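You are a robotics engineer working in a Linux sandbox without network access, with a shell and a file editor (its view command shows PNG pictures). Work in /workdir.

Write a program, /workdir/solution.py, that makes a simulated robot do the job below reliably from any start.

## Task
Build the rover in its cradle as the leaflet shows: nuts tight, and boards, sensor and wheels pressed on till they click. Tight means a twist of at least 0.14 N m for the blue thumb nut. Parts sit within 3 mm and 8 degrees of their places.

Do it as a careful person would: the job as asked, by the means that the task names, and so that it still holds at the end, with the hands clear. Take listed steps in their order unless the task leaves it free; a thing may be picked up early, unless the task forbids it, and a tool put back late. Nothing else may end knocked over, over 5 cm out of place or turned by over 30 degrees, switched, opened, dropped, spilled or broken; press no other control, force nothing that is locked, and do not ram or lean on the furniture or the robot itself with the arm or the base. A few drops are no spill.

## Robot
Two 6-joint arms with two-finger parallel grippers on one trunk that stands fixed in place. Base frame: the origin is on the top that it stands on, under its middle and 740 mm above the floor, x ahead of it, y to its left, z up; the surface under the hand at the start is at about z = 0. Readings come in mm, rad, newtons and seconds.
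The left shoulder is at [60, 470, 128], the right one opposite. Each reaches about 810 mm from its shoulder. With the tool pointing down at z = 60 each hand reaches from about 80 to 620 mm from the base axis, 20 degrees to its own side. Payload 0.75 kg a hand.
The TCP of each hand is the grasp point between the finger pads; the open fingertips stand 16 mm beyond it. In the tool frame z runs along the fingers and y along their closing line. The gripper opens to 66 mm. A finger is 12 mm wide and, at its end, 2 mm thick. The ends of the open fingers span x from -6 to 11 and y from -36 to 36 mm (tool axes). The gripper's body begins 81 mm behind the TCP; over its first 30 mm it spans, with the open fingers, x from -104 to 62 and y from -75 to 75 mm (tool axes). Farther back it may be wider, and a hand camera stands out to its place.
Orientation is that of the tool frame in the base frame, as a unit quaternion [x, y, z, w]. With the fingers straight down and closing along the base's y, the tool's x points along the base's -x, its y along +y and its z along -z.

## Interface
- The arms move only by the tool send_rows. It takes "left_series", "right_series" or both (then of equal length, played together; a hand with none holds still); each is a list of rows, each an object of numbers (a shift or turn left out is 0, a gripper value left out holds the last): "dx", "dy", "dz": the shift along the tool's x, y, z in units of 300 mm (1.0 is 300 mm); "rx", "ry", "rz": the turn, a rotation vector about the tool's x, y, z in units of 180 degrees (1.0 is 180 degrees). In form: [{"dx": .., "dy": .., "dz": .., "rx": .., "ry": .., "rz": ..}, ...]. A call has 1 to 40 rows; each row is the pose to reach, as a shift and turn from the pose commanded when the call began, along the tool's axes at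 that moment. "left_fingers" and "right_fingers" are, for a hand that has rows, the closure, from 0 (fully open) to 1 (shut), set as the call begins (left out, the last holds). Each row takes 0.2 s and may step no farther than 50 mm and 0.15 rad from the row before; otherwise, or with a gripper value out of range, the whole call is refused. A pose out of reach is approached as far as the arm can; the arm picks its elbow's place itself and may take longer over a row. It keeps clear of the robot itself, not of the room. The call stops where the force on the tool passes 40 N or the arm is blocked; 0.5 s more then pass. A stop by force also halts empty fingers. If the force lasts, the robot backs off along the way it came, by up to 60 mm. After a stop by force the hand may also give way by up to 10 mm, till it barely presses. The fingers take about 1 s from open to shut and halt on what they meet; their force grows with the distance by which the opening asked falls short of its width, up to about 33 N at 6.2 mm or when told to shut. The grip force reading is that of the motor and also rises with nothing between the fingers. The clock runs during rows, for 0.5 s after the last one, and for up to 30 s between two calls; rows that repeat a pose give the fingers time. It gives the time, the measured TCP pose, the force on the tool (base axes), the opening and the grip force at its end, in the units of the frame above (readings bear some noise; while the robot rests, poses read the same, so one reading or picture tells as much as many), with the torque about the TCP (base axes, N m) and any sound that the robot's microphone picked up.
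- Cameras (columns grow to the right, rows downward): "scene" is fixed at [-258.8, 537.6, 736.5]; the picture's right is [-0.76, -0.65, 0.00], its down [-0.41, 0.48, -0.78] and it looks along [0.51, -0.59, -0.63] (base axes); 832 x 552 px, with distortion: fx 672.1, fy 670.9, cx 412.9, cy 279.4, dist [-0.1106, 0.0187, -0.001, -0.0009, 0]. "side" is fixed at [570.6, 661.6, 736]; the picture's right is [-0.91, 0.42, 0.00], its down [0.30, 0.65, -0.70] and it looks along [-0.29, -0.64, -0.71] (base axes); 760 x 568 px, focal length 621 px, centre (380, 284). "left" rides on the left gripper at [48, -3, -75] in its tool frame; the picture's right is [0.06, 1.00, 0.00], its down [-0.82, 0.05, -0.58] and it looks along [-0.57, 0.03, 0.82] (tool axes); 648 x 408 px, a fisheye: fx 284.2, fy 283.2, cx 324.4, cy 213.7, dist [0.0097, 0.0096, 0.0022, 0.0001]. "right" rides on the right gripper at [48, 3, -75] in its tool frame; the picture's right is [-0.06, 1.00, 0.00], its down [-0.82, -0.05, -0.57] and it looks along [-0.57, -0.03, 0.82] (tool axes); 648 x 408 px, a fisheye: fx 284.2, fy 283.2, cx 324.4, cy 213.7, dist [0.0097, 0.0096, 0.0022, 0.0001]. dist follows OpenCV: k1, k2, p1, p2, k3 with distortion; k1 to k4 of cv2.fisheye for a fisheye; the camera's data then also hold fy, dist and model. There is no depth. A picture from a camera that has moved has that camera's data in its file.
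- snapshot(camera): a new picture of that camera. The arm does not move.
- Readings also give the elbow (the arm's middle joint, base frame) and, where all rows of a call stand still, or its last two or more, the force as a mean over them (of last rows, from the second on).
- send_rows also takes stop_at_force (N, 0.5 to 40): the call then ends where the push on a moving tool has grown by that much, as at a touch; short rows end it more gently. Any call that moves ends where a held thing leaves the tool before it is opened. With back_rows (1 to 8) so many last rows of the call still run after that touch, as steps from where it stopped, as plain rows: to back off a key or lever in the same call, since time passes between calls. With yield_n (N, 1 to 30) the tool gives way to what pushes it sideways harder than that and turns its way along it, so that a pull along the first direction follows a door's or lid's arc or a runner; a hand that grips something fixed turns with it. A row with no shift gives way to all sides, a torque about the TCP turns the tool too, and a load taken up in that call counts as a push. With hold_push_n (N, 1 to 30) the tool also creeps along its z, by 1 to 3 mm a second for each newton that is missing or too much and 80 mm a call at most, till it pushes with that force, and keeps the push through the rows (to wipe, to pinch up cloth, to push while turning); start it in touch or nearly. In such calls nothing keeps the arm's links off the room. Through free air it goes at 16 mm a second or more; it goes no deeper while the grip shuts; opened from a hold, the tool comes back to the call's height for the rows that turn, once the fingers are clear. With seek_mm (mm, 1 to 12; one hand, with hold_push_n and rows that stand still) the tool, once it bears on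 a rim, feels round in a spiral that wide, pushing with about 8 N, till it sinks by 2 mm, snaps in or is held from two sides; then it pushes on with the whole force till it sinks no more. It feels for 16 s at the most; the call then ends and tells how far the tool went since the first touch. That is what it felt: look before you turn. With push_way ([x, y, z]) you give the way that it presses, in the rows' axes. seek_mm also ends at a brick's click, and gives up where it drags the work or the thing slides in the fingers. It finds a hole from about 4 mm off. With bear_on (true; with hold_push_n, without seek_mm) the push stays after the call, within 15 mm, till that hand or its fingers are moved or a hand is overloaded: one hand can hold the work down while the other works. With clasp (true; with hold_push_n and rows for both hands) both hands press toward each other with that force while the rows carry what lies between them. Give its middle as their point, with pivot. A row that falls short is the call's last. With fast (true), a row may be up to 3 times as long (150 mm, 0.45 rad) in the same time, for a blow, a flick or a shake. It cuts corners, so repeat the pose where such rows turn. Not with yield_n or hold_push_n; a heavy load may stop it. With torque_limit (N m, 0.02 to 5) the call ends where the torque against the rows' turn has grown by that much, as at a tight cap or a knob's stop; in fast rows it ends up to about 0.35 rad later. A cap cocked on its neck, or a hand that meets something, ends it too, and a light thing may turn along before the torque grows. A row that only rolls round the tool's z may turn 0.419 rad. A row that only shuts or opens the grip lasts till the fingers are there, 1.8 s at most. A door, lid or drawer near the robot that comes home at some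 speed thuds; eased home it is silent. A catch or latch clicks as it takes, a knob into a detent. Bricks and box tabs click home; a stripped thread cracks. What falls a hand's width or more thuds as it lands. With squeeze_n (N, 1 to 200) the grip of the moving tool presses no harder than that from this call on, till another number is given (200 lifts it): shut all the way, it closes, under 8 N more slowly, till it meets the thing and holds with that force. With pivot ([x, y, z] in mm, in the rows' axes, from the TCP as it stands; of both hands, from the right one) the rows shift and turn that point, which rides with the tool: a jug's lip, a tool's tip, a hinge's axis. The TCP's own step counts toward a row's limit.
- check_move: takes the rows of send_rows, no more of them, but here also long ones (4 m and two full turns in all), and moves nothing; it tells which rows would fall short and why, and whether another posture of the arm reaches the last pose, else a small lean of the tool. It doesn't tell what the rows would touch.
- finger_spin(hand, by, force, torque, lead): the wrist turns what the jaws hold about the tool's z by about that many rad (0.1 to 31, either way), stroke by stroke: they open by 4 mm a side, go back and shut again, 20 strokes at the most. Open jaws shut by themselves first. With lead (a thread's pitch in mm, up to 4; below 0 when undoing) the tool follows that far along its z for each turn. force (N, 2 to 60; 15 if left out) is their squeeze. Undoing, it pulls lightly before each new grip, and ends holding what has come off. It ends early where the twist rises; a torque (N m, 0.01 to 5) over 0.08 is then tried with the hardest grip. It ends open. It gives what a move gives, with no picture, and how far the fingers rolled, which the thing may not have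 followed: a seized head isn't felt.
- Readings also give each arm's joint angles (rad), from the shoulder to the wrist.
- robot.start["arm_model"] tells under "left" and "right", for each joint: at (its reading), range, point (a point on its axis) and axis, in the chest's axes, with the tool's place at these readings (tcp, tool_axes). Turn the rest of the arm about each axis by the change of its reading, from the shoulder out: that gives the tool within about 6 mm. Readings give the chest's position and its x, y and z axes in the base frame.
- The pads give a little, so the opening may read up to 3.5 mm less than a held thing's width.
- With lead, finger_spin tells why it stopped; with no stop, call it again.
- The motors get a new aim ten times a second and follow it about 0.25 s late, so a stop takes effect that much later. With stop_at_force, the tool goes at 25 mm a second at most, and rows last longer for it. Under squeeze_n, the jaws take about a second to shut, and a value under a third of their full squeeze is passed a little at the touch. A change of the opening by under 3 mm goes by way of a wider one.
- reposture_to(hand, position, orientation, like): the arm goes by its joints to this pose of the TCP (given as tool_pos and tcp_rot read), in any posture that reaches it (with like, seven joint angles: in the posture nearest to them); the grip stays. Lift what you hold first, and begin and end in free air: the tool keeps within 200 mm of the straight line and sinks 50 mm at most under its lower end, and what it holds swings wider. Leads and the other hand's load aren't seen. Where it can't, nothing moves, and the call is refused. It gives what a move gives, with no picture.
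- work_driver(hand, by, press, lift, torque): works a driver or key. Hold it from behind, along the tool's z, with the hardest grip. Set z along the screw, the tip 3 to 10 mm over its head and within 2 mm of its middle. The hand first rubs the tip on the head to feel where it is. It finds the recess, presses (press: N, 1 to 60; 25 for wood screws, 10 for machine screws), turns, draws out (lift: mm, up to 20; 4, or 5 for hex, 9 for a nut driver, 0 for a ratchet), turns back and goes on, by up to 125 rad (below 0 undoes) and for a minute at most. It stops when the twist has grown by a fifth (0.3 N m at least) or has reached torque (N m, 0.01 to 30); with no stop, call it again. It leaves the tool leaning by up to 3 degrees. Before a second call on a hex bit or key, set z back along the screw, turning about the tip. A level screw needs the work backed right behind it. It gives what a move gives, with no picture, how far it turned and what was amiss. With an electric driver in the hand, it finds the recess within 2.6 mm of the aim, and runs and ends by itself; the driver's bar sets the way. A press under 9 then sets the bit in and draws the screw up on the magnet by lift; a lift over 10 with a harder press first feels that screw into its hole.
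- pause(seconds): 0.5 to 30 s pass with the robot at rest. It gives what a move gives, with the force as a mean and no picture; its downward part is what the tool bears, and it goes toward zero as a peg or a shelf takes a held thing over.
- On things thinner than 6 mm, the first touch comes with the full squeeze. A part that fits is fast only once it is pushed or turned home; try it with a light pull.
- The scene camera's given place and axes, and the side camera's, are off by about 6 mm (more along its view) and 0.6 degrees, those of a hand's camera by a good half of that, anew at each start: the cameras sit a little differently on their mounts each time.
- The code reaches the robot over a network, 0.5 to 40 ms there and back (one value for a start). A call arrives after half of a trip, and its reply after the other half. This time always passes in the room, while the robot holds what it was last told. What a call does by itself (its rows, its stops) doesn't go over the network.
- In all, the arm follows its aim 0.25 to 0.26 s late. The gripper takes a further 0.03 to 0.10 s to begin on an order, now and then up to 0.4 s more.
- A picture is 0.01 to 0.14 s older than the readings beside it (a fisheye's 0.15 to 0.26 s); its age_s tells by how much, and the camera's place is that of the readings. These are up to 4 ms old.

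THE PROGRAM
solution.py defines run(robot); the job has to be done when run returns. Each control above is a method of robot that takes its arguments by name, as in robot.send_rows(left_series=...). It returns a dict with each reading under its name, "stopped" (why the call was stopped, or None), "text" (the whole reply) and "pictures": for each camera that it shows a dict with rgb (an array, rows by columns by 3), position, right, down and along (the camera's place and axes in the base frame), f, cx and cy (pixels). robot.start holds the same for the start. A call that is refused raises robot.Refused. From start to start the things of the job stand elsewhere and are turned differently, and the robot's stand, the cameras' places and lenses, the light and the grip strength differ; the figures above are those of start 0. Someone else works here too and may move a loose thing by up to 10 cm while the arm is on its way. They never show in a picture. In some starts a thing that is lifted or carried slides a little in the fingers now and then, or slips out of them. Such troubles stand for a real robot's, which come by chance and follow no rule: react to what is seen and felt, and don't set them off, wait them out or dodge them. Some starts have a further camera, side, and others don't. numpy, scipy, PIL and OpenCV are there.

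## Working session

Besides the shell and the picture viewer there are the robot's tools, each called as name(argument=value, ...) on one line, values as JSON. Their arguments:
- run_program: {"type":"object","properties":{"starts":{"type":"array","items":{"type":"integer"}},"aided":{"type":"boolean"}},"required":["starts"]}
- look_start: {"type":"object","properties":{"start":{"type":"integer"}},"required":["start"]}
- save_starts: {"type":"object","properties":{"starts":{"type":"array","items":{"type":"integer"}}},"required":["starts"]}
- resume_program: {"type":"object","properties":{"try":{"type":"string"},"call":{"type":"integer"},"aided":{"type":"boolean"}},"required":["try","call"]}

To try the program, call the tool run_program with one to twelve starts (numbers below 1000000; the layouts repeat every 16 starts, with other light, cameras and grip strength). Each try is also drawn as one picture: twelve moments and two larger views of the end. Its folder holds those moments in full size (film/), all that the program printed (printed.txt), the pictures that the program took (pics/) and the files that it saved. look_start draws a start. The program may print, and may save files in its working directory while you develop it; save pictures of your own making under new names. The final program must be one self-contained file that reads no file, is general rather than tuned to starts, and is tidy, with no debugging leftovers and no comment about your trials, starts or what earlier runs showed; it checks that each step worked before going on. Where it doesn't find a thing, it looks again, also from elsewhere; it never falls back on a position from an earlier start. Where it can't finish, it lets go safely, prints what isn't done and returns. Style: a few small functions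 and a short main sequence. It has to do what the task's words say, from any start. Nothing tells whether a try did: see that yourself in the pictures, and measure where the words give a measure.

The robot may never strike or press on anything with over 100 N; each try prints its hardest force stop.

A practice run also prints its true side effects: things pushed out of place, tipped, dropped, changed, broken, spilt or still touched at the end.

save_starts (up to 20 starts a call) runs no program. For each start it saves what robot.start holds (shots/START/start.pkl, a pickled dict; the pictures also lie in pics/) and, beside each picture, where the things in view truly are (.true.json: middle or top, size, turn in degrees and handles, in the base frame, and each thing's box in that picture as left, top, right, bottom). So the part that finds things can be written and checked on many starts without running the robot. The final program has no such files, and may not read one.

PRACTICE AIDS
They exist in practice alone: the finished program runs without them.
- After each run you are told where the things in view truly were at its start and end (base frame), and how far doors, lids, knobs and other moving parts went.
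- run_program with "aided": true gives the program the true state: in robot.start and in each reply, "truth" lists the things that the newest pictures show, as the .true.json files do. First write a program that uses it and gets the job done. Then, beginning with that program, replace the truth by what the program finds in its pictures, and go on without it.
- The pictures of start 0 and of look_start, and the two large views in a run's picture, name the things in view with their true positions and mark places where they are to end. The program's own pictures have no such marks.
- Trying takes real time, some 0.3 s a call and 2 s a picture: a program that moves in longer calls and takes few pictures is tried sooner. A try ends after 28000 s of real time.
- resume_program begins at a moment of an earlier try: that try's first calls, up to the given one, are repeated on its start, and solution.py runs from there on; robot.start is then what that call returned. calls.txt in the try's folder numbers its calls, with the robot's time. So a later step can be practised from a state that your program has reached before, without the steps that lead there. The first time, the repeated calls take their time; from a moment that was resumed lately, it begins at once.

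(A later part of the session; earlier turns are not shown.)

```bash
cd /workdir; ls -R runs/003_start0 | head -60; cut -c1-600 runs/003_start0/printed.txt | head -60; head -5 runs/003_start0/calls.txt | cut -c1-300
```

```text
runs/003_start0:
calls.txt
film
film.png
pics
printed.txt
solution.py

runs/003_start0/film:
00_0s.png
01_0s.png
02_6s.png
03_6s.png
04_6s.png
05_6s.png
06_12s.png
07_12s.png
08_12s.png
09_12s.png
10_14s.png
11_14s.png

runs/003_start0/pics:
000_left.json
000_left.png
000_right.json
000_right.png
000_scene.json
000_scene.png
000_side.json
000_side.png
002_right.json
002_right.png
004_right.json
004_right.png
006_right.json
006_right.png
008_right.json
008_right.png
011_right.json
011_right.png
013_right.json
013_right.png
015_right.json
015_right.png
017_right.json
017_right.png
019_right.json
019_right.png
022_right.json
022_right.png
024_right.json
024_right.png
026_right.json
026_right.png
/workdir/runs/003_start0 ['Refused', 'start']
go [ 641. -243.  247.] err [-84.7  36.4  -3.5] [ 0.15  6.33 -0.21] None [] 0.79
time_s: 2.0
left_tool_pos: [291.5, 201.4, 280.7]
left_tcp_rot: [0.002, 1.0, 0.009, -0.008]
left_force: [-1.8, 2.0, -2.3]
left_torque: [-0.01, -0.08, -0.01]
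left_grip_width: 66.0
left_gripper_force: 0.0
left_joint angles: [0.86, 0.016, 0.0, 1.377, 0.0, 1.773, 0.855]
left_elbow: [102.0, 421.0, 427.0]
right_tool_pos: [556.4, -206.6, 243.8]
right_tcp_rot: [0.002, 0.993, 0.001, 0.119]
right_force: [-3.7, -1.2, 0.3]
right_torque: [0.04, -0.04, -0.06]
right_grip_width: 66.0
right_gripper_force: 0.0
right_joint angles: [0.531, 0.819, 0.0, 0.236, -0.124, 1.878, 0.483]
right_elbow: [283.9, -338.9, 290.1]
right hand out of reach, approached as far as the arm can: row 7 (row 7: the arm is stretched; short by 20.0 mm and 0.017 rad)
right joints allow a turn about the tool's z of: [2.443, -3.491]
chest position: [-0.0, -0.1, 127.9]
chest axes: [[1.0, 0.0, 0.0], [0.0, 1.0, 0.0], [0.0, 0.0, 1.0]] ['stopped', 'text', 'time_s', 'left_tool_pos', 'left_tcp_rot', 'left_force', 'left_torque', 'left_grip_width', 'left_gripper_force', 'left_joint angles', 'left_elbow', 'right_tool_pos', 'right_tcp_rot', 'right_force', 'right_torque', 'right_grip_width', 'right_gripper_force', 'right_joint angles', 'right_elbow', 'right hand out of reach, approached as far as the arm can', "right joints allow a turn about the tool's z of", 'chest position', 'chest axes', 'truth', 'pictures']
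0.9160676002502441
taken ['stopped', 'text', 'taken', 'truth', 'pictures'] [{'name': 'gear motor', 'centre': [257.0, 181.0, 11.0], 'size': [22.0, 65.0, 33.0], 'yaw': 155.0, 'tilt': 90, 'foot_top_z': [0.0, 22.0]}, {'name': 'spacer sleeve', 'centre': [252.0, 122.0, 11.0], 'size': [13.0, 12.0, 23.0], 'yaw': -116.0, 'tilt': 0, 'foot_top_z': [0.0, 23.0]}, {'name': 'gear motor', 'centre': [246.0, -209.0, 11.0], 'size': [22.0, 65.0, 33.0], 'yaw': -27.0, 'tilt': 90, 'foot_top_z': [0.0, 22.0]}, {'name': 'spacer sleeve', 'centre': [195.0, 13.0, 11.0], 'size': [13.0, 12.0, 23.0], 'yaw': 32.0, 'tilt': 0, 'foot_top_z': [0.0,
go [ 641. -143.  247.] err [-84.4 -63.4  -3.7] [ 0.15  6.33 -0.21] None [] 0.39
0.8844449520111084
go [641. -53. 247.] err [ -86.  -150.    -4.2] [0.07 6.22 0.25] None [] 0.4
0.7351579666137695
go [641.  47. 247.] err [ -87.3 -244.5   -4.5] [0.19 5.86 0.27] None [] 0.5
0.7562210559844971
go [586.  47. 162.] err [ -91.3 -242.9   -6.6] [-0.15  6.33  0.21] None [] 0.59
1.0516574382781982
go [586. -53. 162.] err [ -89.5 -240.    -6.1] [ 0.36  6.33 -0.05] None [] 0.6
0.7960038185119629
go [ 586. -143.  162.] err [ -92.5 -240.9   -4.6] [0.7  6.33 0.01] None [] 0.61
0.8110501766204834
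go [ 586. -243.  162.] err [ -93.3 -242.8   -6.1] [1.04 6.45 0.07] None [] 0.49
0.7939419746398926
go [ 540. -243.   92.] err [ -98.3 -239.5    1.8] [1.22 6.33 0.33] None [] 0.45
0.7035436630249023
go [ 540. -143.   92.] err [-105.2 -242.8    5.3] [0.98 5.86 0.41] None [] 0.52
1.0496728420257568
go [540. -53.  92.] err [-105.2 -242.6    3.9] [0.64 5.75 0.35] None [] 0.48
0.8056559562683105
go [540.  47.  92.] err [-105.3 -243.1    8.2] [0.39 5.75 0.42] None [] 0.51
0.8193690776824951
1 2.0 s send_rows
2 2.0 s snapshot
3 2.8 s send_rows
4 2.8 s snapshot
5 3.6 s send_rows
```

View /workdir/runs/003_start0/film.png

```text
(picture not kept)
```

```bash
cd /workdir; python3 - <<'E'
import pickle,numpy as np
for s in (0,1,5):
  d=pickle.load(open(f'shots/{s}/start.pkl','rb'))
  for h in ('left','right'):
    m=d['arm_model'][h]; P=np.array(m['point']); q=m['at']
    u=P[3]-P[1]; f=P[5]-P[3]; t=np.array(m['tcp'])-P[5]
    el=lambda v:np.arctan2(v[2],np.hypot(v[0],v[1]))
    print(h,P[1],np.linalg.norm(u),np.linalg.norm(f),np.linalg.norm(t),'el_u+q2',el(u)+q[1],'bend-q4',el(u)-el(f)-q[3], np.arctan2(f[1],f[0]),q[0])
for s in range(16):
  d=pickle.load(open(f'shots/{s}/start.pkl','rb'))
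  from scipy.spatial.transform import Rotation as Ro
  out=[]
  for h in ('left','right'):
    c=d['pictures'][h]; R=Ro.from_quat(d[h+'_tcp_rot']).as_matrix()
    out+= [np.round(R.T@(np.array(c['position'])-d[h+'_tool_pos']),1), np.round(R.T@c['along'],3)]
  print(s,*out,c['rgb'].shape,c['f'],c['fy'],c['cx'],c['cy'],c['dist'],c['model'],list(d['pictures'])[3:], d['pictures']['scene']['rgb'].shape[:2],d['left_tool_pos'],d['right_tool_pos'])
E
```

```text
left [ 60. 470.   0.] 305.87628217957666 299.9444781955487 199.74368575752277 el_u+q2 1.374752690189034 bend-q4 -0.19598683859033006 -0.8599653916949982 0.85992
right [  60. -470.    0.] 305.83974561851835 300.0155662628191 199.75172089371344 el_u+q2 1.3749389125432336 bend-q4 -0.19601717777629657 0.9252661372557007 0.92537
left [ 60. 470.   0.] 305.93308091803345 299.9732488072895 199.73287160605284 el_u+q2 1.374692428935594 bend-q4 -0.19591711643597254 -0.6421599646831386 0.64193
right [  60. -470.    0.] 305.91688413685176 299.9689317246038 199.75419895461522 el_u+q2 1.3749070848037412 bend-q4 -0.19561175344940507 1.0956171037661426 1.09519
left [ 60. 470.   0.] 305.86313932868734 300.03821423278737 199.7483166387141 el_u+q2 1.374783869992349 bend-q4 -0.19614369421819522 -0.9340380663613264 0.9341
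right [  60. -470.    0.] 305.92798172118876 299.98828310452393 199.73847901693856 el_u+q2 1.3748629625698183 bend-q4 -0.195872649324065 0.873901115070802 0.87389
0 [ 46.9  -3.3 -74.5] [-0.574  0.035  0.818] [ 48.2   3.5 -76.1] [-0.573 -0.033  0.819] (408, 648, 3) 284.2 283.2 324.4 213.7 [0.0097 0.0096 0.0022 0.0001] fisheye ['side'] (552, 832) [291.8, 201.1, 280.5] [336.1, -102.8, 234.4]
1 [ 46.8  -3.  -74.3] [-0.575  0.034  0.818] [ 48.1   3.8 -76.3] [-0.574 -0.034  0.818] (408, 648, 3) 284.2 283.2 324.4 213.7 [0.0097 0.0096 0.0022 0.0001] fisheye ['side'] (552, 832) [306.2, 286.2, 331.4] [285.8, -31.3, 261.1]
2 [ 49.   -2.9 -74.1] [-0.575  0.034  0.818] [ 47.2   2.  -76.4] [-0.573 -0.033  0.819] (408, 648, 3) 284.2 283.2 324.4 213.7 [0.0097 0.0096 0.0022 0.0001] fisheye ['side'] (552, 832) [396.4, 278.9, 236.0] [337.8, -96.7, 234.2]
3 [ 48.6  -2.3 -74.4] [-0.575  0.034  0.818] [ 47.8   2.3 -75.8] [-0.575 -0.034  0.818] (408, 648, 3) 284.2 283.2 324.4 213.7 [0.0097 0.0096 0.0022 0.0001] fisheye ['side'] (552, 832) [275.8, 85.9, 281.1] [353.9, -221.3, 235.7]
4 [ 47.5  -3.6 -74.2] [-0.573  0.034  0.819] [ 47.9   4.  -75.9] [-0.574 -0.035  0.818] (408, 648, 3) 284.2 283.2 324.4 213.7 [0.0097 0.0096 0.0022 0.0001] fisheye ['side'] (552, 832) [332.7, 118.7, 259.5] [318.2, -151.7, 235.2]
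5 [ 48.9  -2.4 -74.3] [-0.573  0.036  0.818] [ 47.8   1.9 -75.7] [-0.574 -0.034  0.818] (408, 648, 3) 284.2 283.2 324.4 213.7 [0.0097 0.0096 0.0022 0.0001] fisheye ['side'] (552, 832) [340.9, 89.4, 234.3] [306.1, -176.3, 264.1]
6 [ 46.5  -2.9 -74.4] [-0.573  0.033  0.819] [ 48.9   3.6 -76.1] [-0.573 -0.036  0.819] (408, 648, 3) 284.2 283.2 324.4 213.7 [0.0097 0.0096 0.0022 0.0001] fisheye ['side'] (552, 832) [275.7, 222.6, 300.4] [348.9, -48.2, 233.8]
7 [ 48.9  -2.4 -74.4] [-0.575  0.035  0.818] [ 48.    2.6 -75.5] [-0.575 -0.034  0.817] (408, 648, 3) 284.2 283.2 324.4 213.7 [0.0097 0.0096 0.0022 0.0001] fisheye ['side'] (552, 832) [388.1, 273.2, 235.8] [338.8, -93.2, 234.8]
8 [ 48.1  -2.  -74.4] [-0.576  0.033  0.817] [ 48.2   2.6 -75.8] [-0.575 -0.034  0.817] (408, 648, 3) 284.2 283.2 324.4 213.7 [0.0097 0.0096 0.0022 0.0001] fisheye ['side'] (552, 832) [285.5, 42.1, 267.1] [304.4, -178.5, 236.1]
9 [ 49.4  -2.6 -74.3] [-0.575  0.033  0.818] [ 47.6   1.8 -76.4] [-0.575 -0.034  0.817] (408, 648, 3) 284.2 283.2 324.4 213.7 [0.0097 0.0096 0.0022 0.0001] fisheye ['side'] (552, 832) [353.6, 222.9, 235.8] [347.9, -49.3, 233.7]
10 [ 48.3  -3.6 -74.3] [-0.573  0.034  0.819] [ 47.2   2.9 -75.6] [-0.573 -0.035  0.819] (408, 648, 3) 284.2 283.2 324.4 213.7 [0.0097 0.0096 0.0022 0.0001] fisheye ['side'] (552, 832) [367.7, 302.9, 236.2] [285.3, -32.2, 266.3]
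11 [ 47.   -2.3 -74.1] [-0.574  0.035  0.818] [ 48.8   3.4 -75.9] [-0.574 -0.035  0.818] (408, 648, 3) 284.2 283.2 324.4 213.7 [0.0097 0.0096 0.0022 0.0001] fisheye ['side'] (552, 832) [313.8, 277.4, 279.5] [344.6, -69.7, 234.1]
12 [ 48.7  -2.3 -74.3] [-0.573  0.034  0.819] [ 47.9   2.  -75.8] [-0.572 -0.036  0.819] (408, 648, 3) 284.2 283.2 324.4 213.7 [0.0097 0.0096 0.0022 0.0001] fisheye ['side'] (552, 832) [285.9, 208.8, 303.0] [283.5, -49.5, 263.6]
13 [ 48.4  -1.9 -74.6] [-0.573  0.034  0.818] [ 48.1   1.9 -75.8] [-0.574 -0.034  0.818] (408, 648, 3) 284.2 283.2 324.4 213.7 [0.0097 0.0096 0.0022 0.0001] fisheye ['side'] (552, 832) [333.5, 114.6, 234.3] [325.3, -135.8, 235.1]
14 [ 47.2  -3.6 -74.3] [-0.574  0.034  0.818] [ 47.8   3.7 -76. ] [-0.573 -0.034  0.819] (408, 648, 3) 284.2 283.2 324.4 213.7 [0.0097 0.0096 0.0022 0.0001] fisheye ['side'] (552, 832) [305.5, 179.5, 273.1] [331.5, -119.1, 272.2]
15 [ 47.3  -4.2 -74. ] [-0.573  0.035  0.818] [ 47.5   4.  -76.4] [-0.572 -0.035  0.819] (408, 648, 3) 284.2 283.2 324.4 213.7 [0.0097 0.0096 0.0022 0.0001] fisheye ['side'] (552, 832) [343.6, 81.4, 234.4] [346.8, -233.0, 259.2]
```

```bash
cd /workdir; cat > dev/lib.py <<'E'
import numpy as np, os, sys, time, pickle, cv2
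from scipy.spatial.transform import Rotation as Ro
np.set_printoptions(suppress=True,precision=2,linewidth=200)
DOWN=np.diag([-1.,1,-1])
def rot(v): return Ro.from_rotvec(v).as_matrix()
def rvec(R): return Ro.from_matrix(R).as_rotvec()
def rx(a): return rot([np.radians(a),0,0])
def ry(a): return rot([0,np.radians(a),0])
def rz(a): return rot([0,0,np.radians(a)])
def pose(p=(0,0,0),R=np.eye(3)):
    T=np.eye(4); T[:3,:3]=R; T[:3,3]=p; return T
inv=np.linalg.inv
def app(T,P): return np.asarray(P)@T[:3,:3].T+T[:3,3]
SH={'left':np.array([60,470,128.]),'right':np.array([60,-470,128.])}
def campose(c): return pose(c['position'],Ro.from_matrix(np.array([c['right'],c['down'],c['along']]).T).as_matrix())
def stretch(h,p,R): return np.linalg.norm(np.array(p)-199.75*R[:,2]-SH[h])
class Arm:
    def __init__(s,robot,name):
        s.r=robot; s.n=name; s.log=[]
        o=robot.start if name+'_tool_pos' in robot.start else robot.pause(seconds=0.5)
        s.read(o); s.cp=s.p.copy(); s.cR=s.R.copy()
    def read(s,o):
        s.o=o; s.p=np.array(o[s.n+'_tool_pos']); s.R=Ro.from_quat(o[s.n+'_tcp_rot']).as_matrix()
        s.f=np.array(o[s.n+'_force']); s.q=np.array(o[s.n+'_joint angles']); s.w=o[s.n+'_grip_width']
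    def rows(s,poses):
        return [dict(zip(('dx','dy','dz','rx','ry','rz'),map(float,np.r_[s.cR.T@(np.array(p)-s.cp)/300,rvec(s.cR.T@R)/np.pi]))) for p,R in poses]
    def line(s,p,R,step=30,p0=None,R0=None):
        p0=s.cp if p0 is None else p0; R0=s.cR if R0 is None else R0
        d=np.array(p,float)-p0; w=rvec(R@R0.T)
        n=int(max(np.linalg.norm(d)/step,np.linalg.norm(w)/0.14))+1
        return [(p0+d*k/n,rot(w*k/n)@R0) for k in range(1,n+1)]
    def play(s,poses,fingers=None,quiet=False,**kw):
        if fingers is not None: kw[s.n+'_fingers']=fingers
        o=s.r.send_rows(**{s.n+'_series':s.rows(poses)},**kw); s.read(o); s.cp=np.array(poses[-1][0],float); s.cR=poses[-1][1]
        extra={k:v for k,v in o.items() if not k.startswith(('left_','right_','chest','text','time_s','pictures','truth')) and 'allow a turn' not in k and v is not None}
        if not quiet or extra: print(s.n[0],o['time_s'],np.round(s.cp,1),'err',s.p-s.cp,np.degrees(rvec(s.R@s.cR.T)),'F',s.f,'w',s.w,extra or '')
        if o['stopped'] or any('out of reach' in k for k in o): s.cp=s.p.copy(); s.cR=s.R.copy()
        return o
    def go(s,p,R=None,step=30,hold=0,**kw):
        R=s.cR if R is None else R
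        return s.play(s.line(p,R,step)+[(p,R)]*hold,**kw)
    def snap(s,tag='',cam=None):
        o=s.r.snapshot(camera=cam or s.n); c=o['pictures'][cam or s.n]
        c=dict(c,tag=tag,hand=s.n,cam=cam or s.n,truth=o.get('truth'),p=s.p,R=s.R,q=s.q,w=s.w,cp=s.cp,cR=s.cR)
        s.log.append(c); return c
    def save(s): pickle.dump(s.log,open(s.n+'.pkl','wb'))
E
cat > solution.py <<'E'
import sys; sys.path.insert(0,'/workdir/dev')
from lib import *
def run(robot):
    L=Arm(robot,'left'); Rr=Arm(robot,'right')
    for a,ys in ((Rr,(-20,-120)),(L,(185,85))):
        for y in ys:
            for z in ((205,130,55) if y==ys[0] else (55,130,205)):
                R=ry(-22 if z>60 else -12)@DOWN
                face=np.array([382+z*0.65-(y-35)*0.07,y,z]); al=R@np.array([-.57,0,.82])
                cam=face-al*150
                p=cam-R@np.array([48,0,-75])
                print(stretch(a.n,p,R))
                a.go(p,R,hold=2); a.snap()
        a.go([250,np.sign(SH[a.n][1])*300,250],DOWN)
        a.save()
E
```

```text
(no output)
```

run_program(starts=[10])

```text
start 10: the program ran to its end; ended at 25 s after 26 calls; force stops 0; side effects: none; picture: runs/004_start10/film.png
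truly, at the start (base frame, mm): gear motor middle [154.0, 191.0, 11.0], turned -172.0 degrees; spacer sleeve middle [324.0, -43.0, 11.0], turned 175.0 degrees; gear motor middle [29.0, -201.0, 11.0], turned -10.0 degrees; spacer sleeve middle [39.0, 239.0, 11.0], turned 104.0 degrees; battery pack middle [-12.0, 108.0, 9.0], turned 17.0 degrees; rover deck middle [271.0, 341.0, 15.0], turned -27.0 degrees; rover wheel middle [240.0, 185.0, 27.0], turned 0.0 degrees; blue thumb nut middle [328.0, 140.0, 7.0], turned -57.0 degrees; rover wheel middle [240.0, -205.0, 27.0], turned 0.0 degrees; blue thumb nut middle [201.0, 136.0, 7.0], turned 162.0 degrees; rover controller board middle [15.0, -321.0, 5.0], turned -23.0 degrees; motor shield middle [145.0, -290.0, 10.0], turned -81.0 degrees; distance sensor middle [312.0, -332.0, 14.0], turned -127.0 degrees; rover chassis middle [189.0, -10.0, 45.0], turned -90.0 degrees; rover leaflet middle [478.0, 35.0, 133.0], turned -86.0 degrees
truly, at the end (base frame, mm): gear motor middle [154.0, 191.0, 11.0], turned -172.0 degrees; spacer sleeve middle [324.0, -43.0, 11.0], turned 175.0 degrees; gear motor middle [29.0, -201.0, 11.0], turned -10.0 degrees; spacer sleeve middle [39.0, 239.0, 11.0], turned 104.0 degrees; battery pack middle [-12.0, 108.0, 9.0], turned 17.0 degrees; rover deck middle [271.0, 341.0, 15.0], turned -27.0 degrees; rover wheel middle [240.0, 185.0, 27.0], turned 0.0 degrees; blue thumb nut middle [328.0, 140.0, 7.0], turned -57.0 degrees; rover wheel middle [240.0, -205.0, 27.0], turned 0.0 degrees; blue thumb nut middle [201.0, 136.0, 7.0], turned 162.0 degrees; rover controller board middle [15.0, -321.0, 5.0], turned -23.0 degrees; motor shield middle [145.0, -290.0, 10.0], turned -81.0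 degrees; distance sensor middle [312.0, -332.0, 14.0], turned -127.0 degrees; rover chassis middle [189.0, -10.0, 45.0], turned -90.0 degrees; rover leaflet middle [478.0, 35.0, 133.0], turned -86.0 degrees
630.9182161888426
r 1.0 [466.3 -20.  235.5] err [-140.35  -11.1    23.94] [-0.77 17.64  0.32] F [-2.8 -4.3 -1.7] w 66.0 {'right hand out of reach, approached as far as the arm can': 'row 2 (row 2: the arm is stretched; short by 10.0 mm and 0.017 rad)'}
574.3140886944002
r 3.0 [417.6 -20.  160.5] err [-1.    2.2   4.74] [ 0.5  -0.15  0.45] F [-0.6  1.6  3.5] w 66.0 
550.7700430659163
r 4.5 [374.9 -20.   94.2] err [ 5.06 -1.7  -3.75] [-0.29 -0.05 -0.49] F [2.8 3.2 0.8] w 66.0 
476.68057559422823
r 6.3 [ 381.9 -120.    94.2] err [ 1.06  0.9  -5.45] [-0.46  0.18 -0.05] F [ 5.5  7.9 -0.6] w 66.0 
503.8298105312634
r 7.8 [ 424.6 -120.   160.5] err [ -3.3   -0.1  -11.96] [-0.72  0.91  0.09] F [ 0.9 -0.2 -4.1] w 66.0 
568.1092333574595
r 9.4 [ 473.3 -120.   235.5] err [-3.45 -1.4  -1.06] [ 0.25 -0.01 -0.07] F [-9.4 -9.  -4.9] w 66.0 
r 12.0 [ 250. -300.  250.] err [ 0.2  1.6 -1. ] [ 0.46 -0.57  0.34] F [4.  4.2 3.6] w 66.0 
517.178926223196
l 14.0 [452.  185.  235.5] err [-1.7   1.2  -1.06] [ 0.52  0.32 -0.25] F [-6.1  6.1 -3.7] w 66.0 
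447.94200928618676
l 15.5 [403.2 185.  160.5] err [ 1.05  0.   -5.46] [ 0.85  0.32 -0.18] F [ 7.2 -6.   1.6] w 66.0 
417.65023007093384
l 17.1 [360.6 185.   94.2] err [3.51 0.5  4.25] [ 0.08 -0.86  0.35] F [ 1.7 -0.7  3.6] w 66.0 
495.08337225998343
l 18.9 [367.6  85.   94.2] err [ 0.51  3.6  -0.75] [ 0.71 -0.29 -0.16] F [-6.1  8.9 -0.9] w 66.0 
521.0172254258352
l 20.4 [410.2  85.  160.5] err [-1.65 -0.2  -8.96] [1.33 0.68 0.37] F [-1.8  3.6 -4. ] w 66.0 
582.2056743423816
l 22.0 [459.   85.  235.5] err [-0.9   0.1  -1.26] [0.56 0.1  0.11] F [-10.2  10.7  -5.6] w 66.0 
l 24.7 [250. 300. 250.] err [ 2.  -2.3  0.1] [-0.   -0.69  0.23] F [ 2.3 -3.8  3.2] w 66.0
```

```bash
cd /workdir; cat >> dev/lib.py <<'E'
def proj(c,P):
    P=np.asarray(P,float); x,y,z=P[...,0],P[...,1],P[...,2]
    r=np.hypot(x,y)+1e-9; t=np.arctan2(r,z); k=c['dist']; t2=t*t
    d=t*(1+t2*(k[0]+t2*(k[1]+t2*(k[2]+t2*k[3]))))/r
    return np.stack([c['f']*d*x+c['cx'],c['fy']*d*y+c['cy']],-1)
def rays(c,uv):
    uv=np.asarray(uv,float); x=(uv[...,0]-c['cx'])/c['f']; y=(uv[...,1]-c['cy'])/c['fy']; d=np.hypot(x,y)+1e-9; t=d.copy(); k=c['dist']
    for _ in range(12):
        t2=t*t; t=d/(1+t2*(k[0]+t2*(k[1]+t2*(k[2]+t2*k[3]))))
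    return np.stack([np.sin(t)*x/d,np.sin(t)*y/d,np.cos(t)],-1)
def sheet(ims,n,name='/workdir/dev/m.png'):
    ims=list(ims); h=max(i.shape[0] for i in ims); w=max(i.shape[1] for i in ims)
    ims=[np.pad(i,((0,h-i.shape[0]),(0,w-i.shape[1]),(0,0))) for i in ims]
    while len(ims)%n: ims.append(ims[0]*0)
    cv2.imwrite(name,np.vstack([np.hstack(ims[i:i+n]) for i in range(0,len(ims),n)])[...,::-1])
def up(im,k): return cv2.resize(np.ascontiguousarray(im),None,fx=k,fy=k,interpolation=cv2.INTER_CUBIC)
E
cd dev; python3 -c "
from lib import *
L=pickle.load(open('../runs/004_start10/left.pkl','rb'));R=pickle.load(open('../runs/004_start10/right.pkl','rb'))
o=[L[0],L[5],R[5],L[1],L[4],R[1],R[4],L[2],L[3],R[2],R[3]]
sheet([up(c['rgb'][0:408,124:524][::-1,::-1],1.2) for c in o],4)
"
```

```text
(no output)
```

View /workdir/dev/m.png

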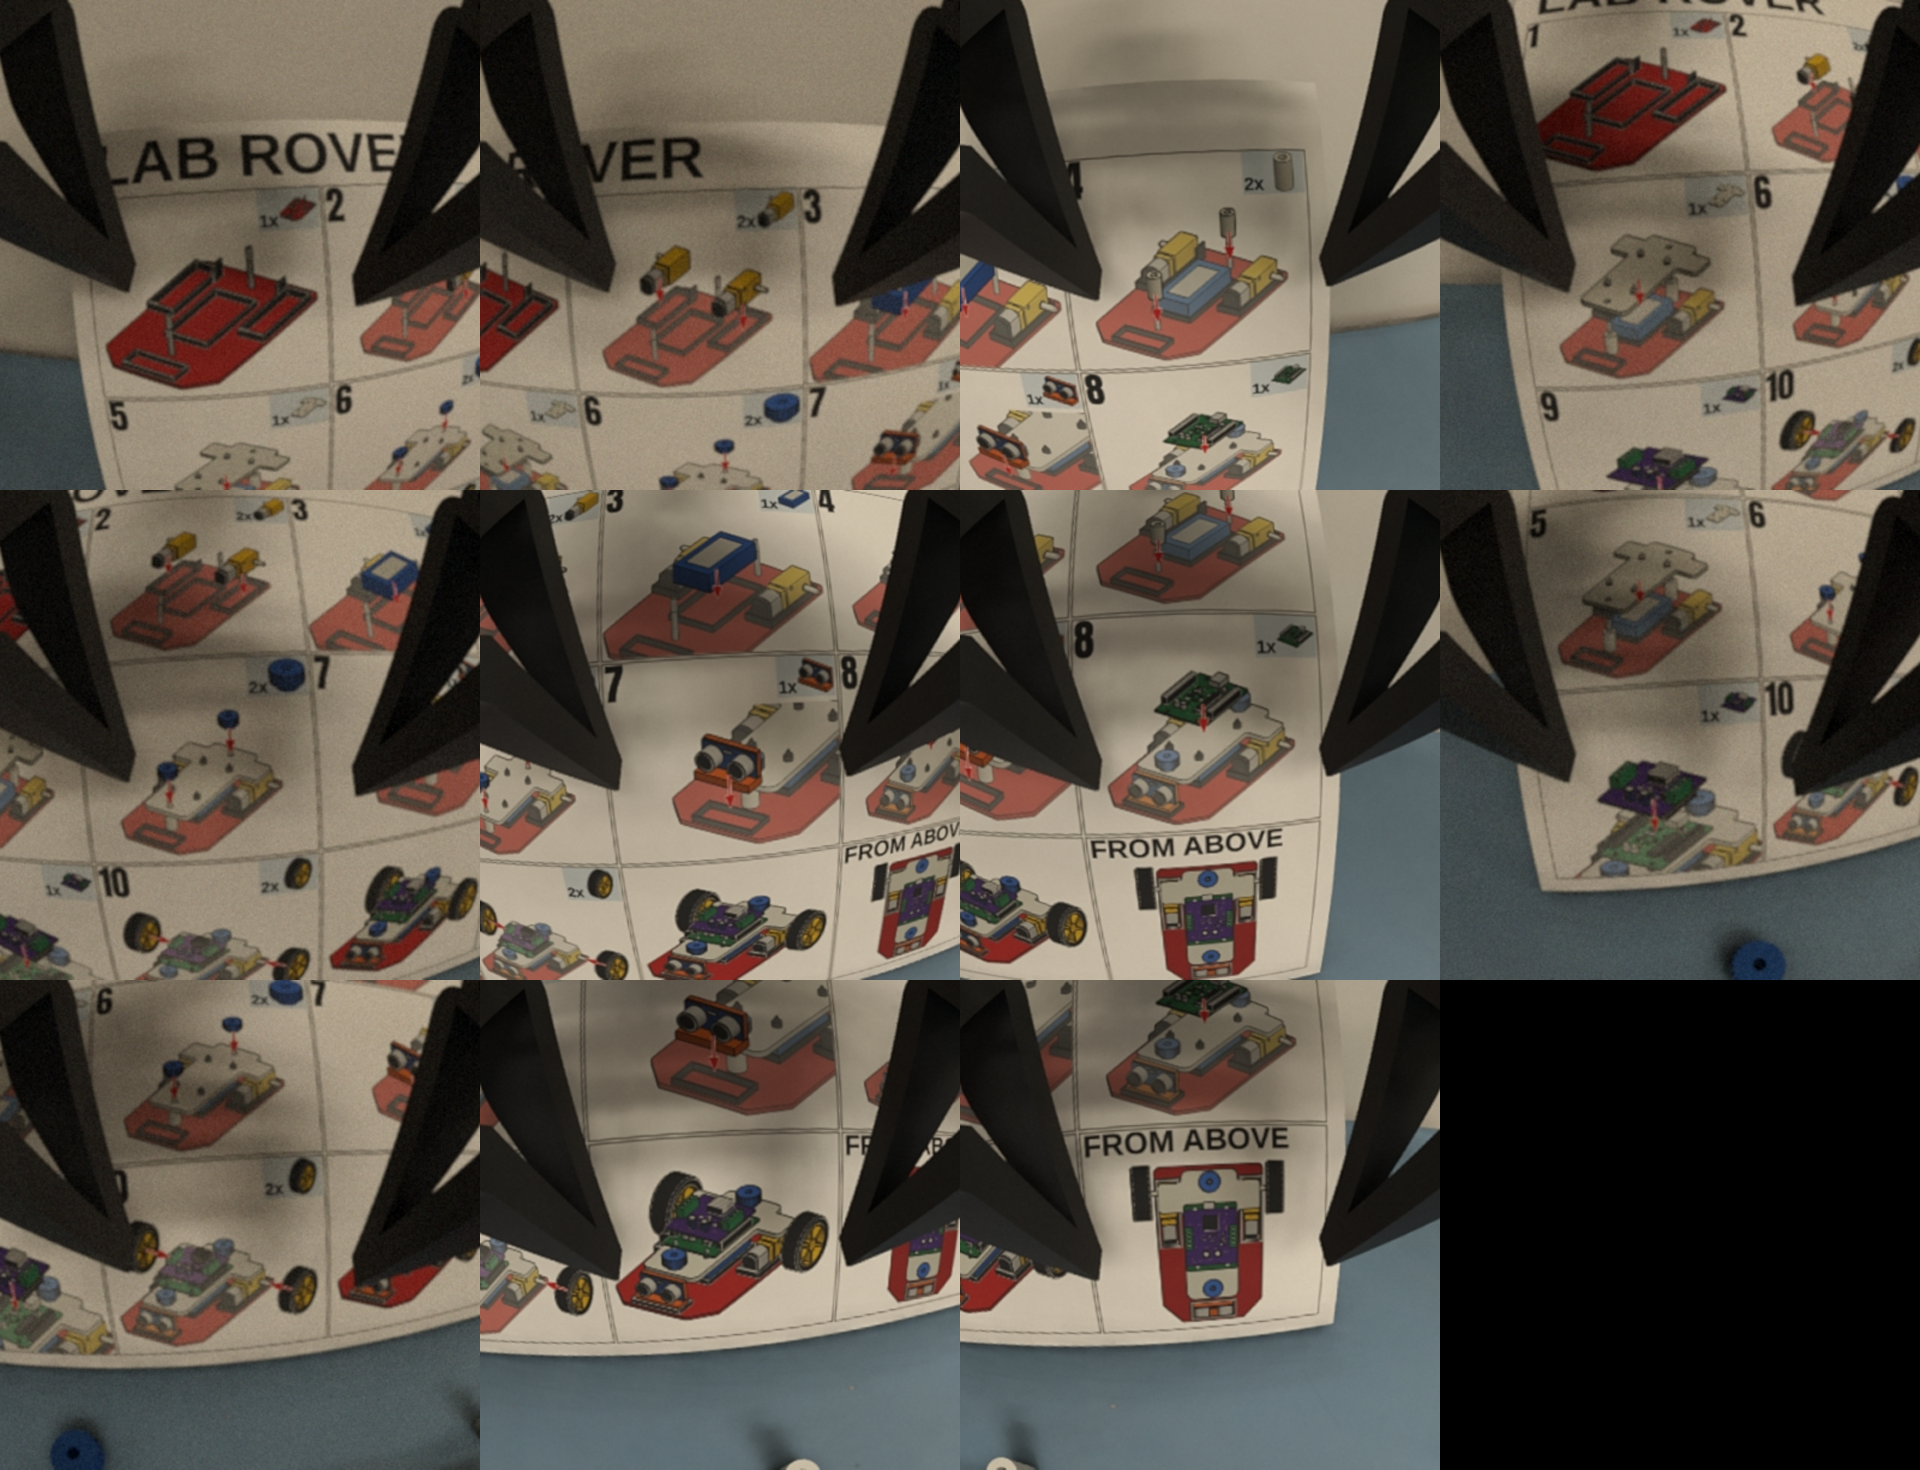

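```bash
cd /workdir/dev; python3 -c "
from lib import *
L=pickle.load(open('../runs/004_start10/left.pkl','rb'));R=pickle.load(open('../runs/004_start10/right.pkl','rb'))
def cr(c,x,y):
    im=c['rgb'][0:408,124:524][::-1,::-1]; x=int(x/1.2);y=int(y/1.2)
    im=im[y-80:y+80,x-95:x+95].astype(float); im=(255*np.clip(im/np.percentile(im,98),0,1)**.7).astype('uint8')
    return up(im,2.8)
sheet([cr(L[5],210,310),cr(R[4],245,240),cr(L[2],210,300),cr(L[3],200,280),cr(R[2],245,265),cr(R[3],245,255)],3)
"
```

```text
(no output)
```

View /workdir/dev/m.png

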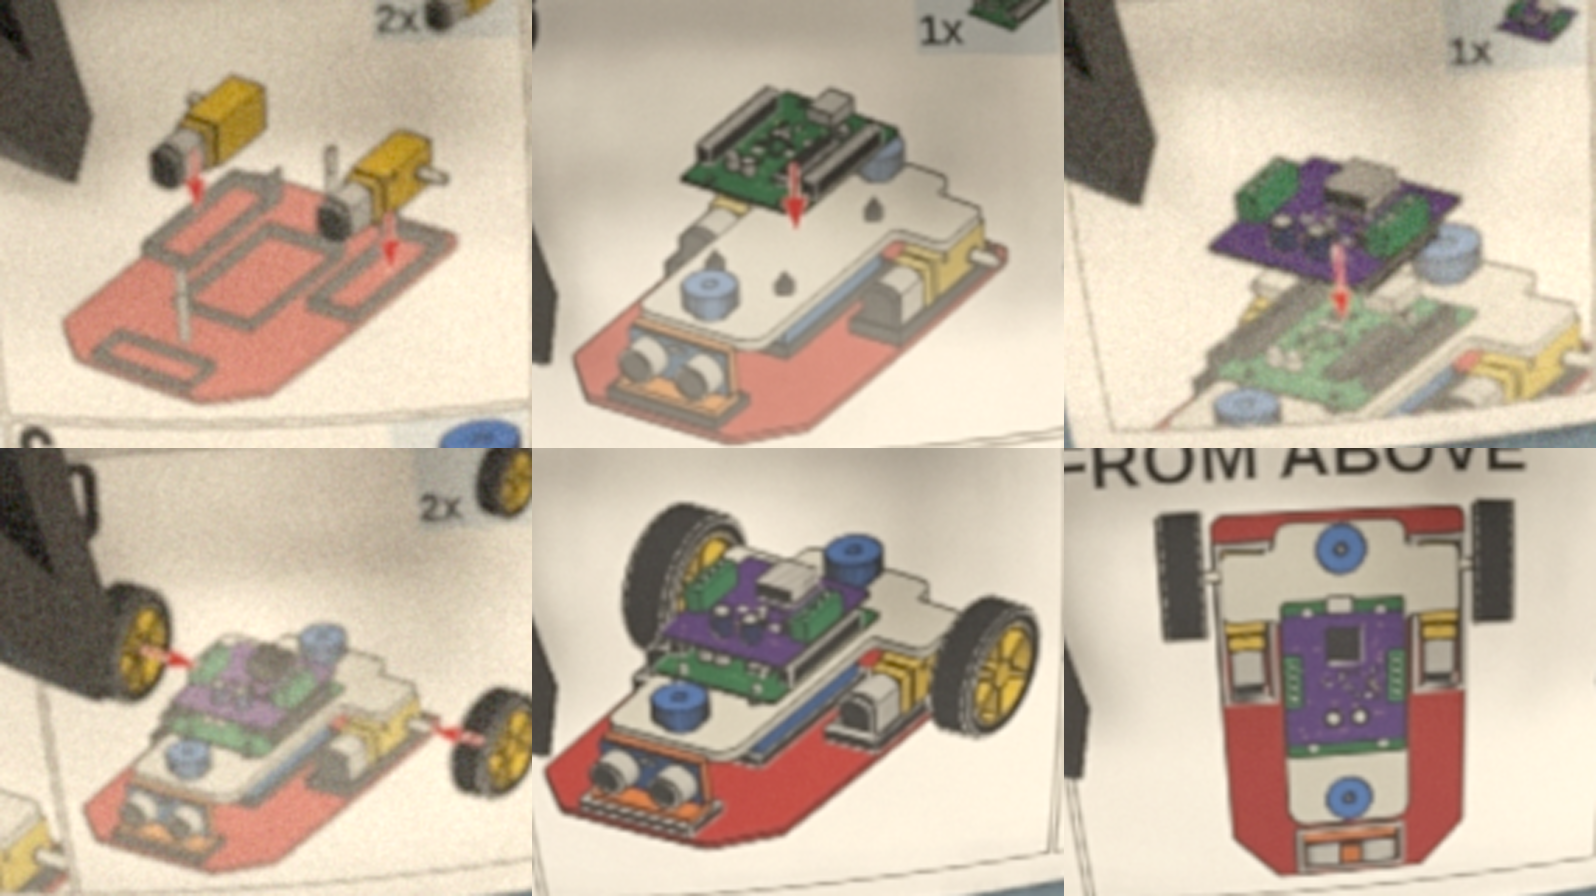

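```bash
cd /workdir; cat >> dev/lib.py <<'E'
def wrap(a): return (a+180)%360-180
def azim(h,p): d=np.array(p)[:2]-SH[h][:2]; return np.degrees(np.arctan2(d[1],d[0]))
def split(R):
    z=-R[:,2]; ax=np.cross([0,0,1],z); n=np.linalg.norm(ax); t=ax/max(n,1e-9)*np.arctan2(n,z[2])
    Y=rot(-t)@R@DOWN.T
    return t,np.degrees(np.arctan2(Y[1,0],Y[0,0]))
def path(a,p,R,step=30):
    t0,y0=split(a.cR); t1,y1=split(R); p=np.array(p,float)
    y0=azim(a.n,a.cp)+wrap(y0-azim(a.n,a.cp)); y1=azim(a.n,p)+wrap(y1-azim(a.n,p))
    n=int(max(np.linalg.norm(p-a.cp)/step,(np.radians(abs(y1-y0))+np.linalg.norm(t1-t0))/0.14))+1
    return [(a.cp+(p-a.cp)*k/n,rot(t0+(t1-t0)*k/n)@rz(y0+(y1-y0)*k/n)@DOWN) for k in range(1,n+1)]
def travel(a,p,R,hold=2,**kw):
    P=path(a,p,R); P+=P[-1:]*hold
    for i in range(0,len(P),40): o=a.play(P[i:i+40],**kw)
    return o
def view(a,c,yaw,pitch,dist,tag,**kw):
    R=rz(yaw)@ry(pitch)@DOWN
    p=np.array(c)-R@np.array([-.574,0,.819])*dist-R@np.array([48,0,-75])
    if stretch(a.n,p,R)>598 or abs(wrap(yaw-azim(a.n,p-200*R[:,2])))>165: print('skip',tag,yaw,pitch); return
    travel(a,p,R,**kw); return a.snap(tag)
E
cat > solution.py <<'E'
import sys; sys.path.insert(0,'/workdir/dev')
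from lib import *
def run(robot):
    L=Arm(robot,'left'); R=Arm(robot,'right')
    travel(L,[250,300,250],DOWN)
    # layout 13
    for tag,c in (('chassis',(339,-10,30)),):
        for yaw in (0,45,90,135,180,-60):
            for pitch,d in ((0,170),(25,190),(-15,170)):
                view(R,c,yaw,pitch,d,tag,quiet=True)
    for tag,c in (('motorR',(186,-186,11)),('nut',(310,-212,7)),('wheel',(390,-205,30)),('sensor',(443,-282,14)),('board',(268,-338,5)),('shield',(63,-245,10))):
        travel(R,[c[0],c[1],130],R.cR,quiet=True)
        for yaw in (-60,0,60,120,180,-120):
            for pitch,d in ((0,135),(28,135),(-22,150)):
                if tag in('nut','sensor'): d+=15
                view(R,c,yaw,pitch,d,tag,quiet=True) if tag!='nut' or yaw in (0,180) else 0
        travel(R,[c[0],c[1],130],DOWN,quiet=True)
    R.save()
    for tag,c in (('deck',(475,341,15)),('battery',(418,106,9)),('nut',(260,98,7)),('motorL',(138,112,11)),('sleeve',(154,49,11))):
        travel(L,[c[0],c[1],130],DOWN,quiet=True)
        for yaw in {'deck':(60,0,-60,-120,180),'battery':(-90,),'nut':(-90,),'motorL':(60,0,-60,-90),'sleeve':(60,)}[tag]:
            for pitch,d in ((0,135),(28,135),(-22,150)):
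                view(L,c,yaw,pitch,d+(35 if tag in ('deck','battery') else 0),tag,quiet=True)
        travel(L,[c[0],c[1],130],DOWN,quiet=True)
    L.save()
E
```

```text
(no output)
```

run_program(starts=[13], aided=true)

```text
start 13: the program ran to its end; ended at 437 s after 308 calls; force stops 0; side effects: none; picture: runs/005_start13/film.png
truly, at the start (base frame, mm): gear motor middle [138.0, 112.0, 11.0], turned -153.0 degrees; spacer sleeve middle [154.0, 49.0, 11.0], turned -27.0 degrees; gear motor middle [186.0, -186.0, 11.0], turned -19.0 degrees; spacer sleeve middle [200.0, -65.0, 11.0], turned -80.0 degrees; battery pack middle [418.0, 106.0, 9.0], turned -116.0 degrees; rover deck middle [475.0, 341.0, 15.0], turned -13.0 degrees; rover wheel middle [390.0, 185.0, 27.0], turned 0.0 degrees; blue thumb nut middle [310.0, -212.0, 7.0], turned 39.0 degrees; rover wheel middle [390.0, -205.0, 27.0], turned 0.0 degrees; blue thumb nut middle [260.0, 98.0, 7.0], turned 89.0 degrees; rover controller board middle [268.0, -338.0, 5.0], turned -77.0 degrees; motor shield middle [63.0, -245.0, 10.0], turned -76.0 degrees; distance sensor middle [443.0, -282.0, 14.0], turned 159.0 degrees; rover chassis middle [339.0, -10.0, 45.0], turned -90.0 degrees; rover leaflet middle [627.0, -71.0, 133.0], turned -95.0 degrees
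truly, at the end (base frame, mm): gear motor middle [138.0, 112.0, 11.0], turned -153.0 degrees; spacer sleeve middle [154.0, 49.0, 11.0], turned -27.0 degrees; gear motor middle [186.0, -186.0, 11.0], turned -19.0 degrees; spacer sleeve middle [200.0, -65.0, 11.0], turned -80.0 degrees; battery pack middle [418.0, 106.0, 9.0], turned -116.0 degrees; rover deck middle [475.0, 341.0, 15.0], turned -13.0 degrees; rover wheel middle [390.0, 220.0, 15.0], turned 79.0 degrees; blue thumb nut middle [310.0, -212.0, 7.0], turned 39.0 degrees; rover wheel middle [364.0, -159.0, 14.0], turned -68.0 degrees; blue thumb nut middle [260.0, 98.0, 7.0], turned 89.0 degrees; rover controller board middle [268.0, -338.0, 5.0], turned -77.0 degrees; motor shield middle [63.0, -245.0, 10.0], turned -76.0 degrees; distance sensor middle [443.0, -282.0, 14.0], turned 159.0 degrees; rover chassis middle [339.0, -10.0, 45.0], turned -89.0 degrees
l 2.4 [250. 300. 250.] err [1.5 0.  0. ] [-0.46 -0.11  0.23] F [ 3.6 -4.4  2.9] w 66.0 
skip chassis 0 25
skip chassis 45 25
skip chassis 90 25
skip chassis 180 -15
skip chassis -60 -15
skip motorR -120 0
skip motorR -120 28
skip motorR -120 -22
skip deck 180 -22
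```

```bash
cd /workdir/dev; python3 -c "
from lib import *
L=pickle.load(open('../runs/005_start13/left.pkl','rb'));R=pickle.load(open('../runs/005_start13/right.pkl','rb'))
C=[c for c in R if c['tag']=='chassis']
print(len(C))
sheet([up(C[i]['rgb'][:,74:574],1.9) for i in (0,4,8,10)],2)
"
```

```text
13
```

View /workdir/dev/m.png

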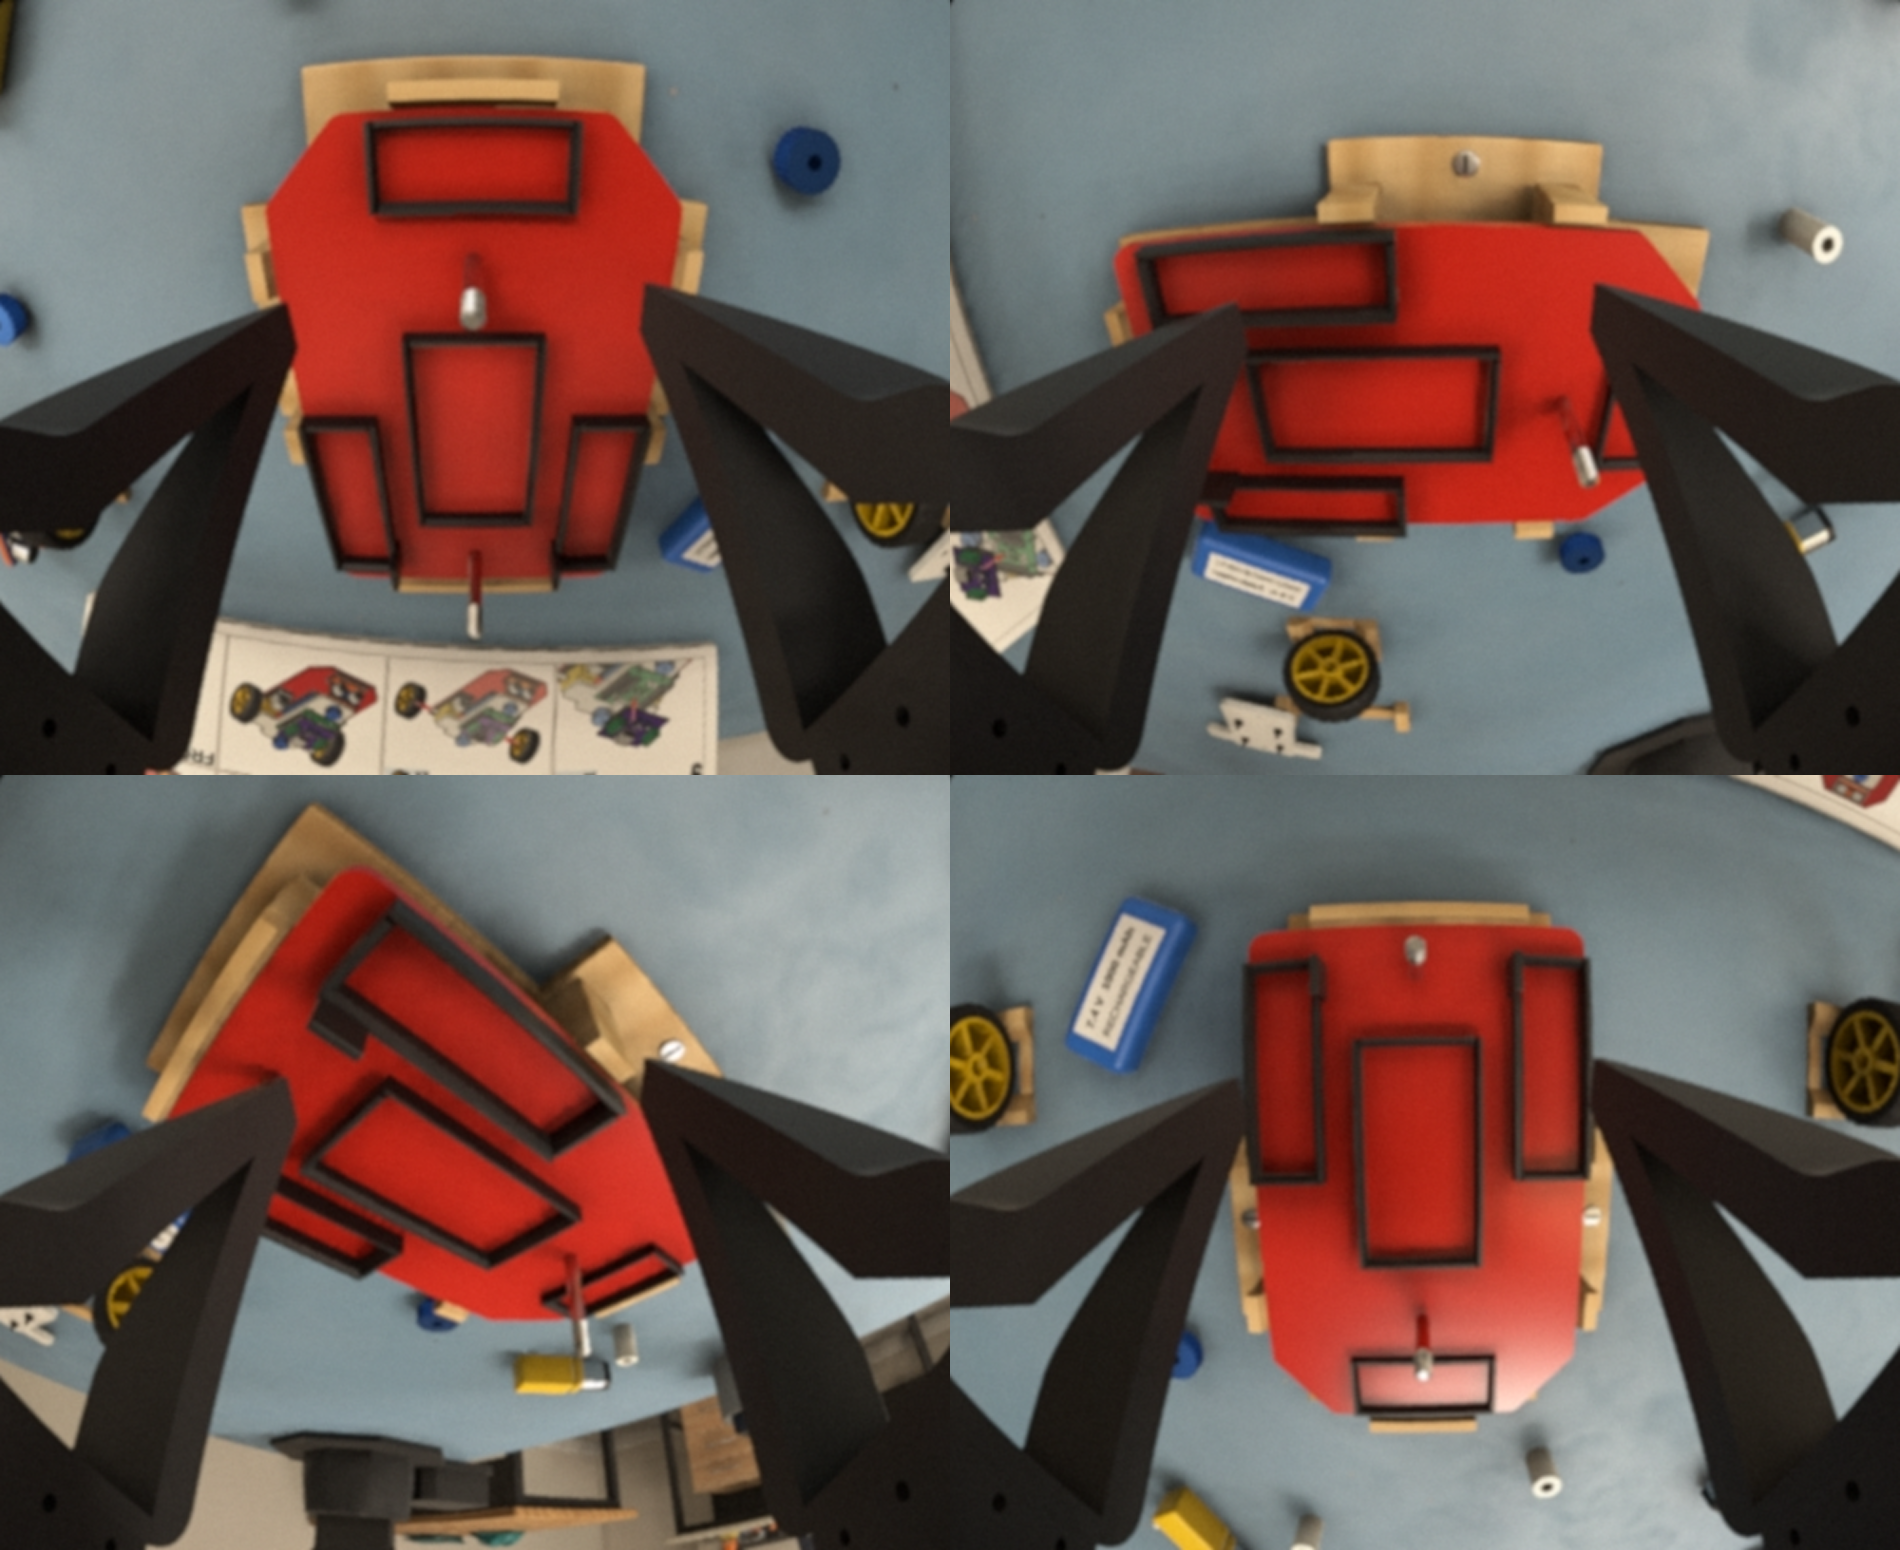

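```bash
cd /workdir/dev; python3 -c "
from lib import *
L=pickle.load(open('../runs/005_start13/left.pkl','rb'));R=pickle.load(open('../runs/005_start13/right.pkl','rb'))
def cr(c): return up((255*(c['rgb'][214-85:214+85,324-100:324+100][::-1,::-1]/255)**.7).astype('uint8'),2)
ims=[]
for tag,idx in (('motorR',(1,2,5,8,11)),('sensor',(1,2,5,11,14)),('board',(1,2,5,7,11)),('shield',(1,2,5,8,11))):
  C=[c for c in R if c['tag']==tag]
  ims+=[cr(C[i]) for i in idx]
sheet(ims,5)
ims=[]
for tag,idx in (('wheel',(0,2,4,5,8,11)),('nut',(1,2)),('sleeve',(0,2))):
  C=[c for c in R+L if c['tag']==tag]
  ims+=[cr(C[i]) for i in idx]
C=[c for c in L if c['tag']=='deck']
ims+=[C[i]['rgb'][30:370,124:524][::-1,::-1] for i in (1,2,4,8,11)]
sheet(ims,5,'m2.png')
"
```

```text
(no output)
```

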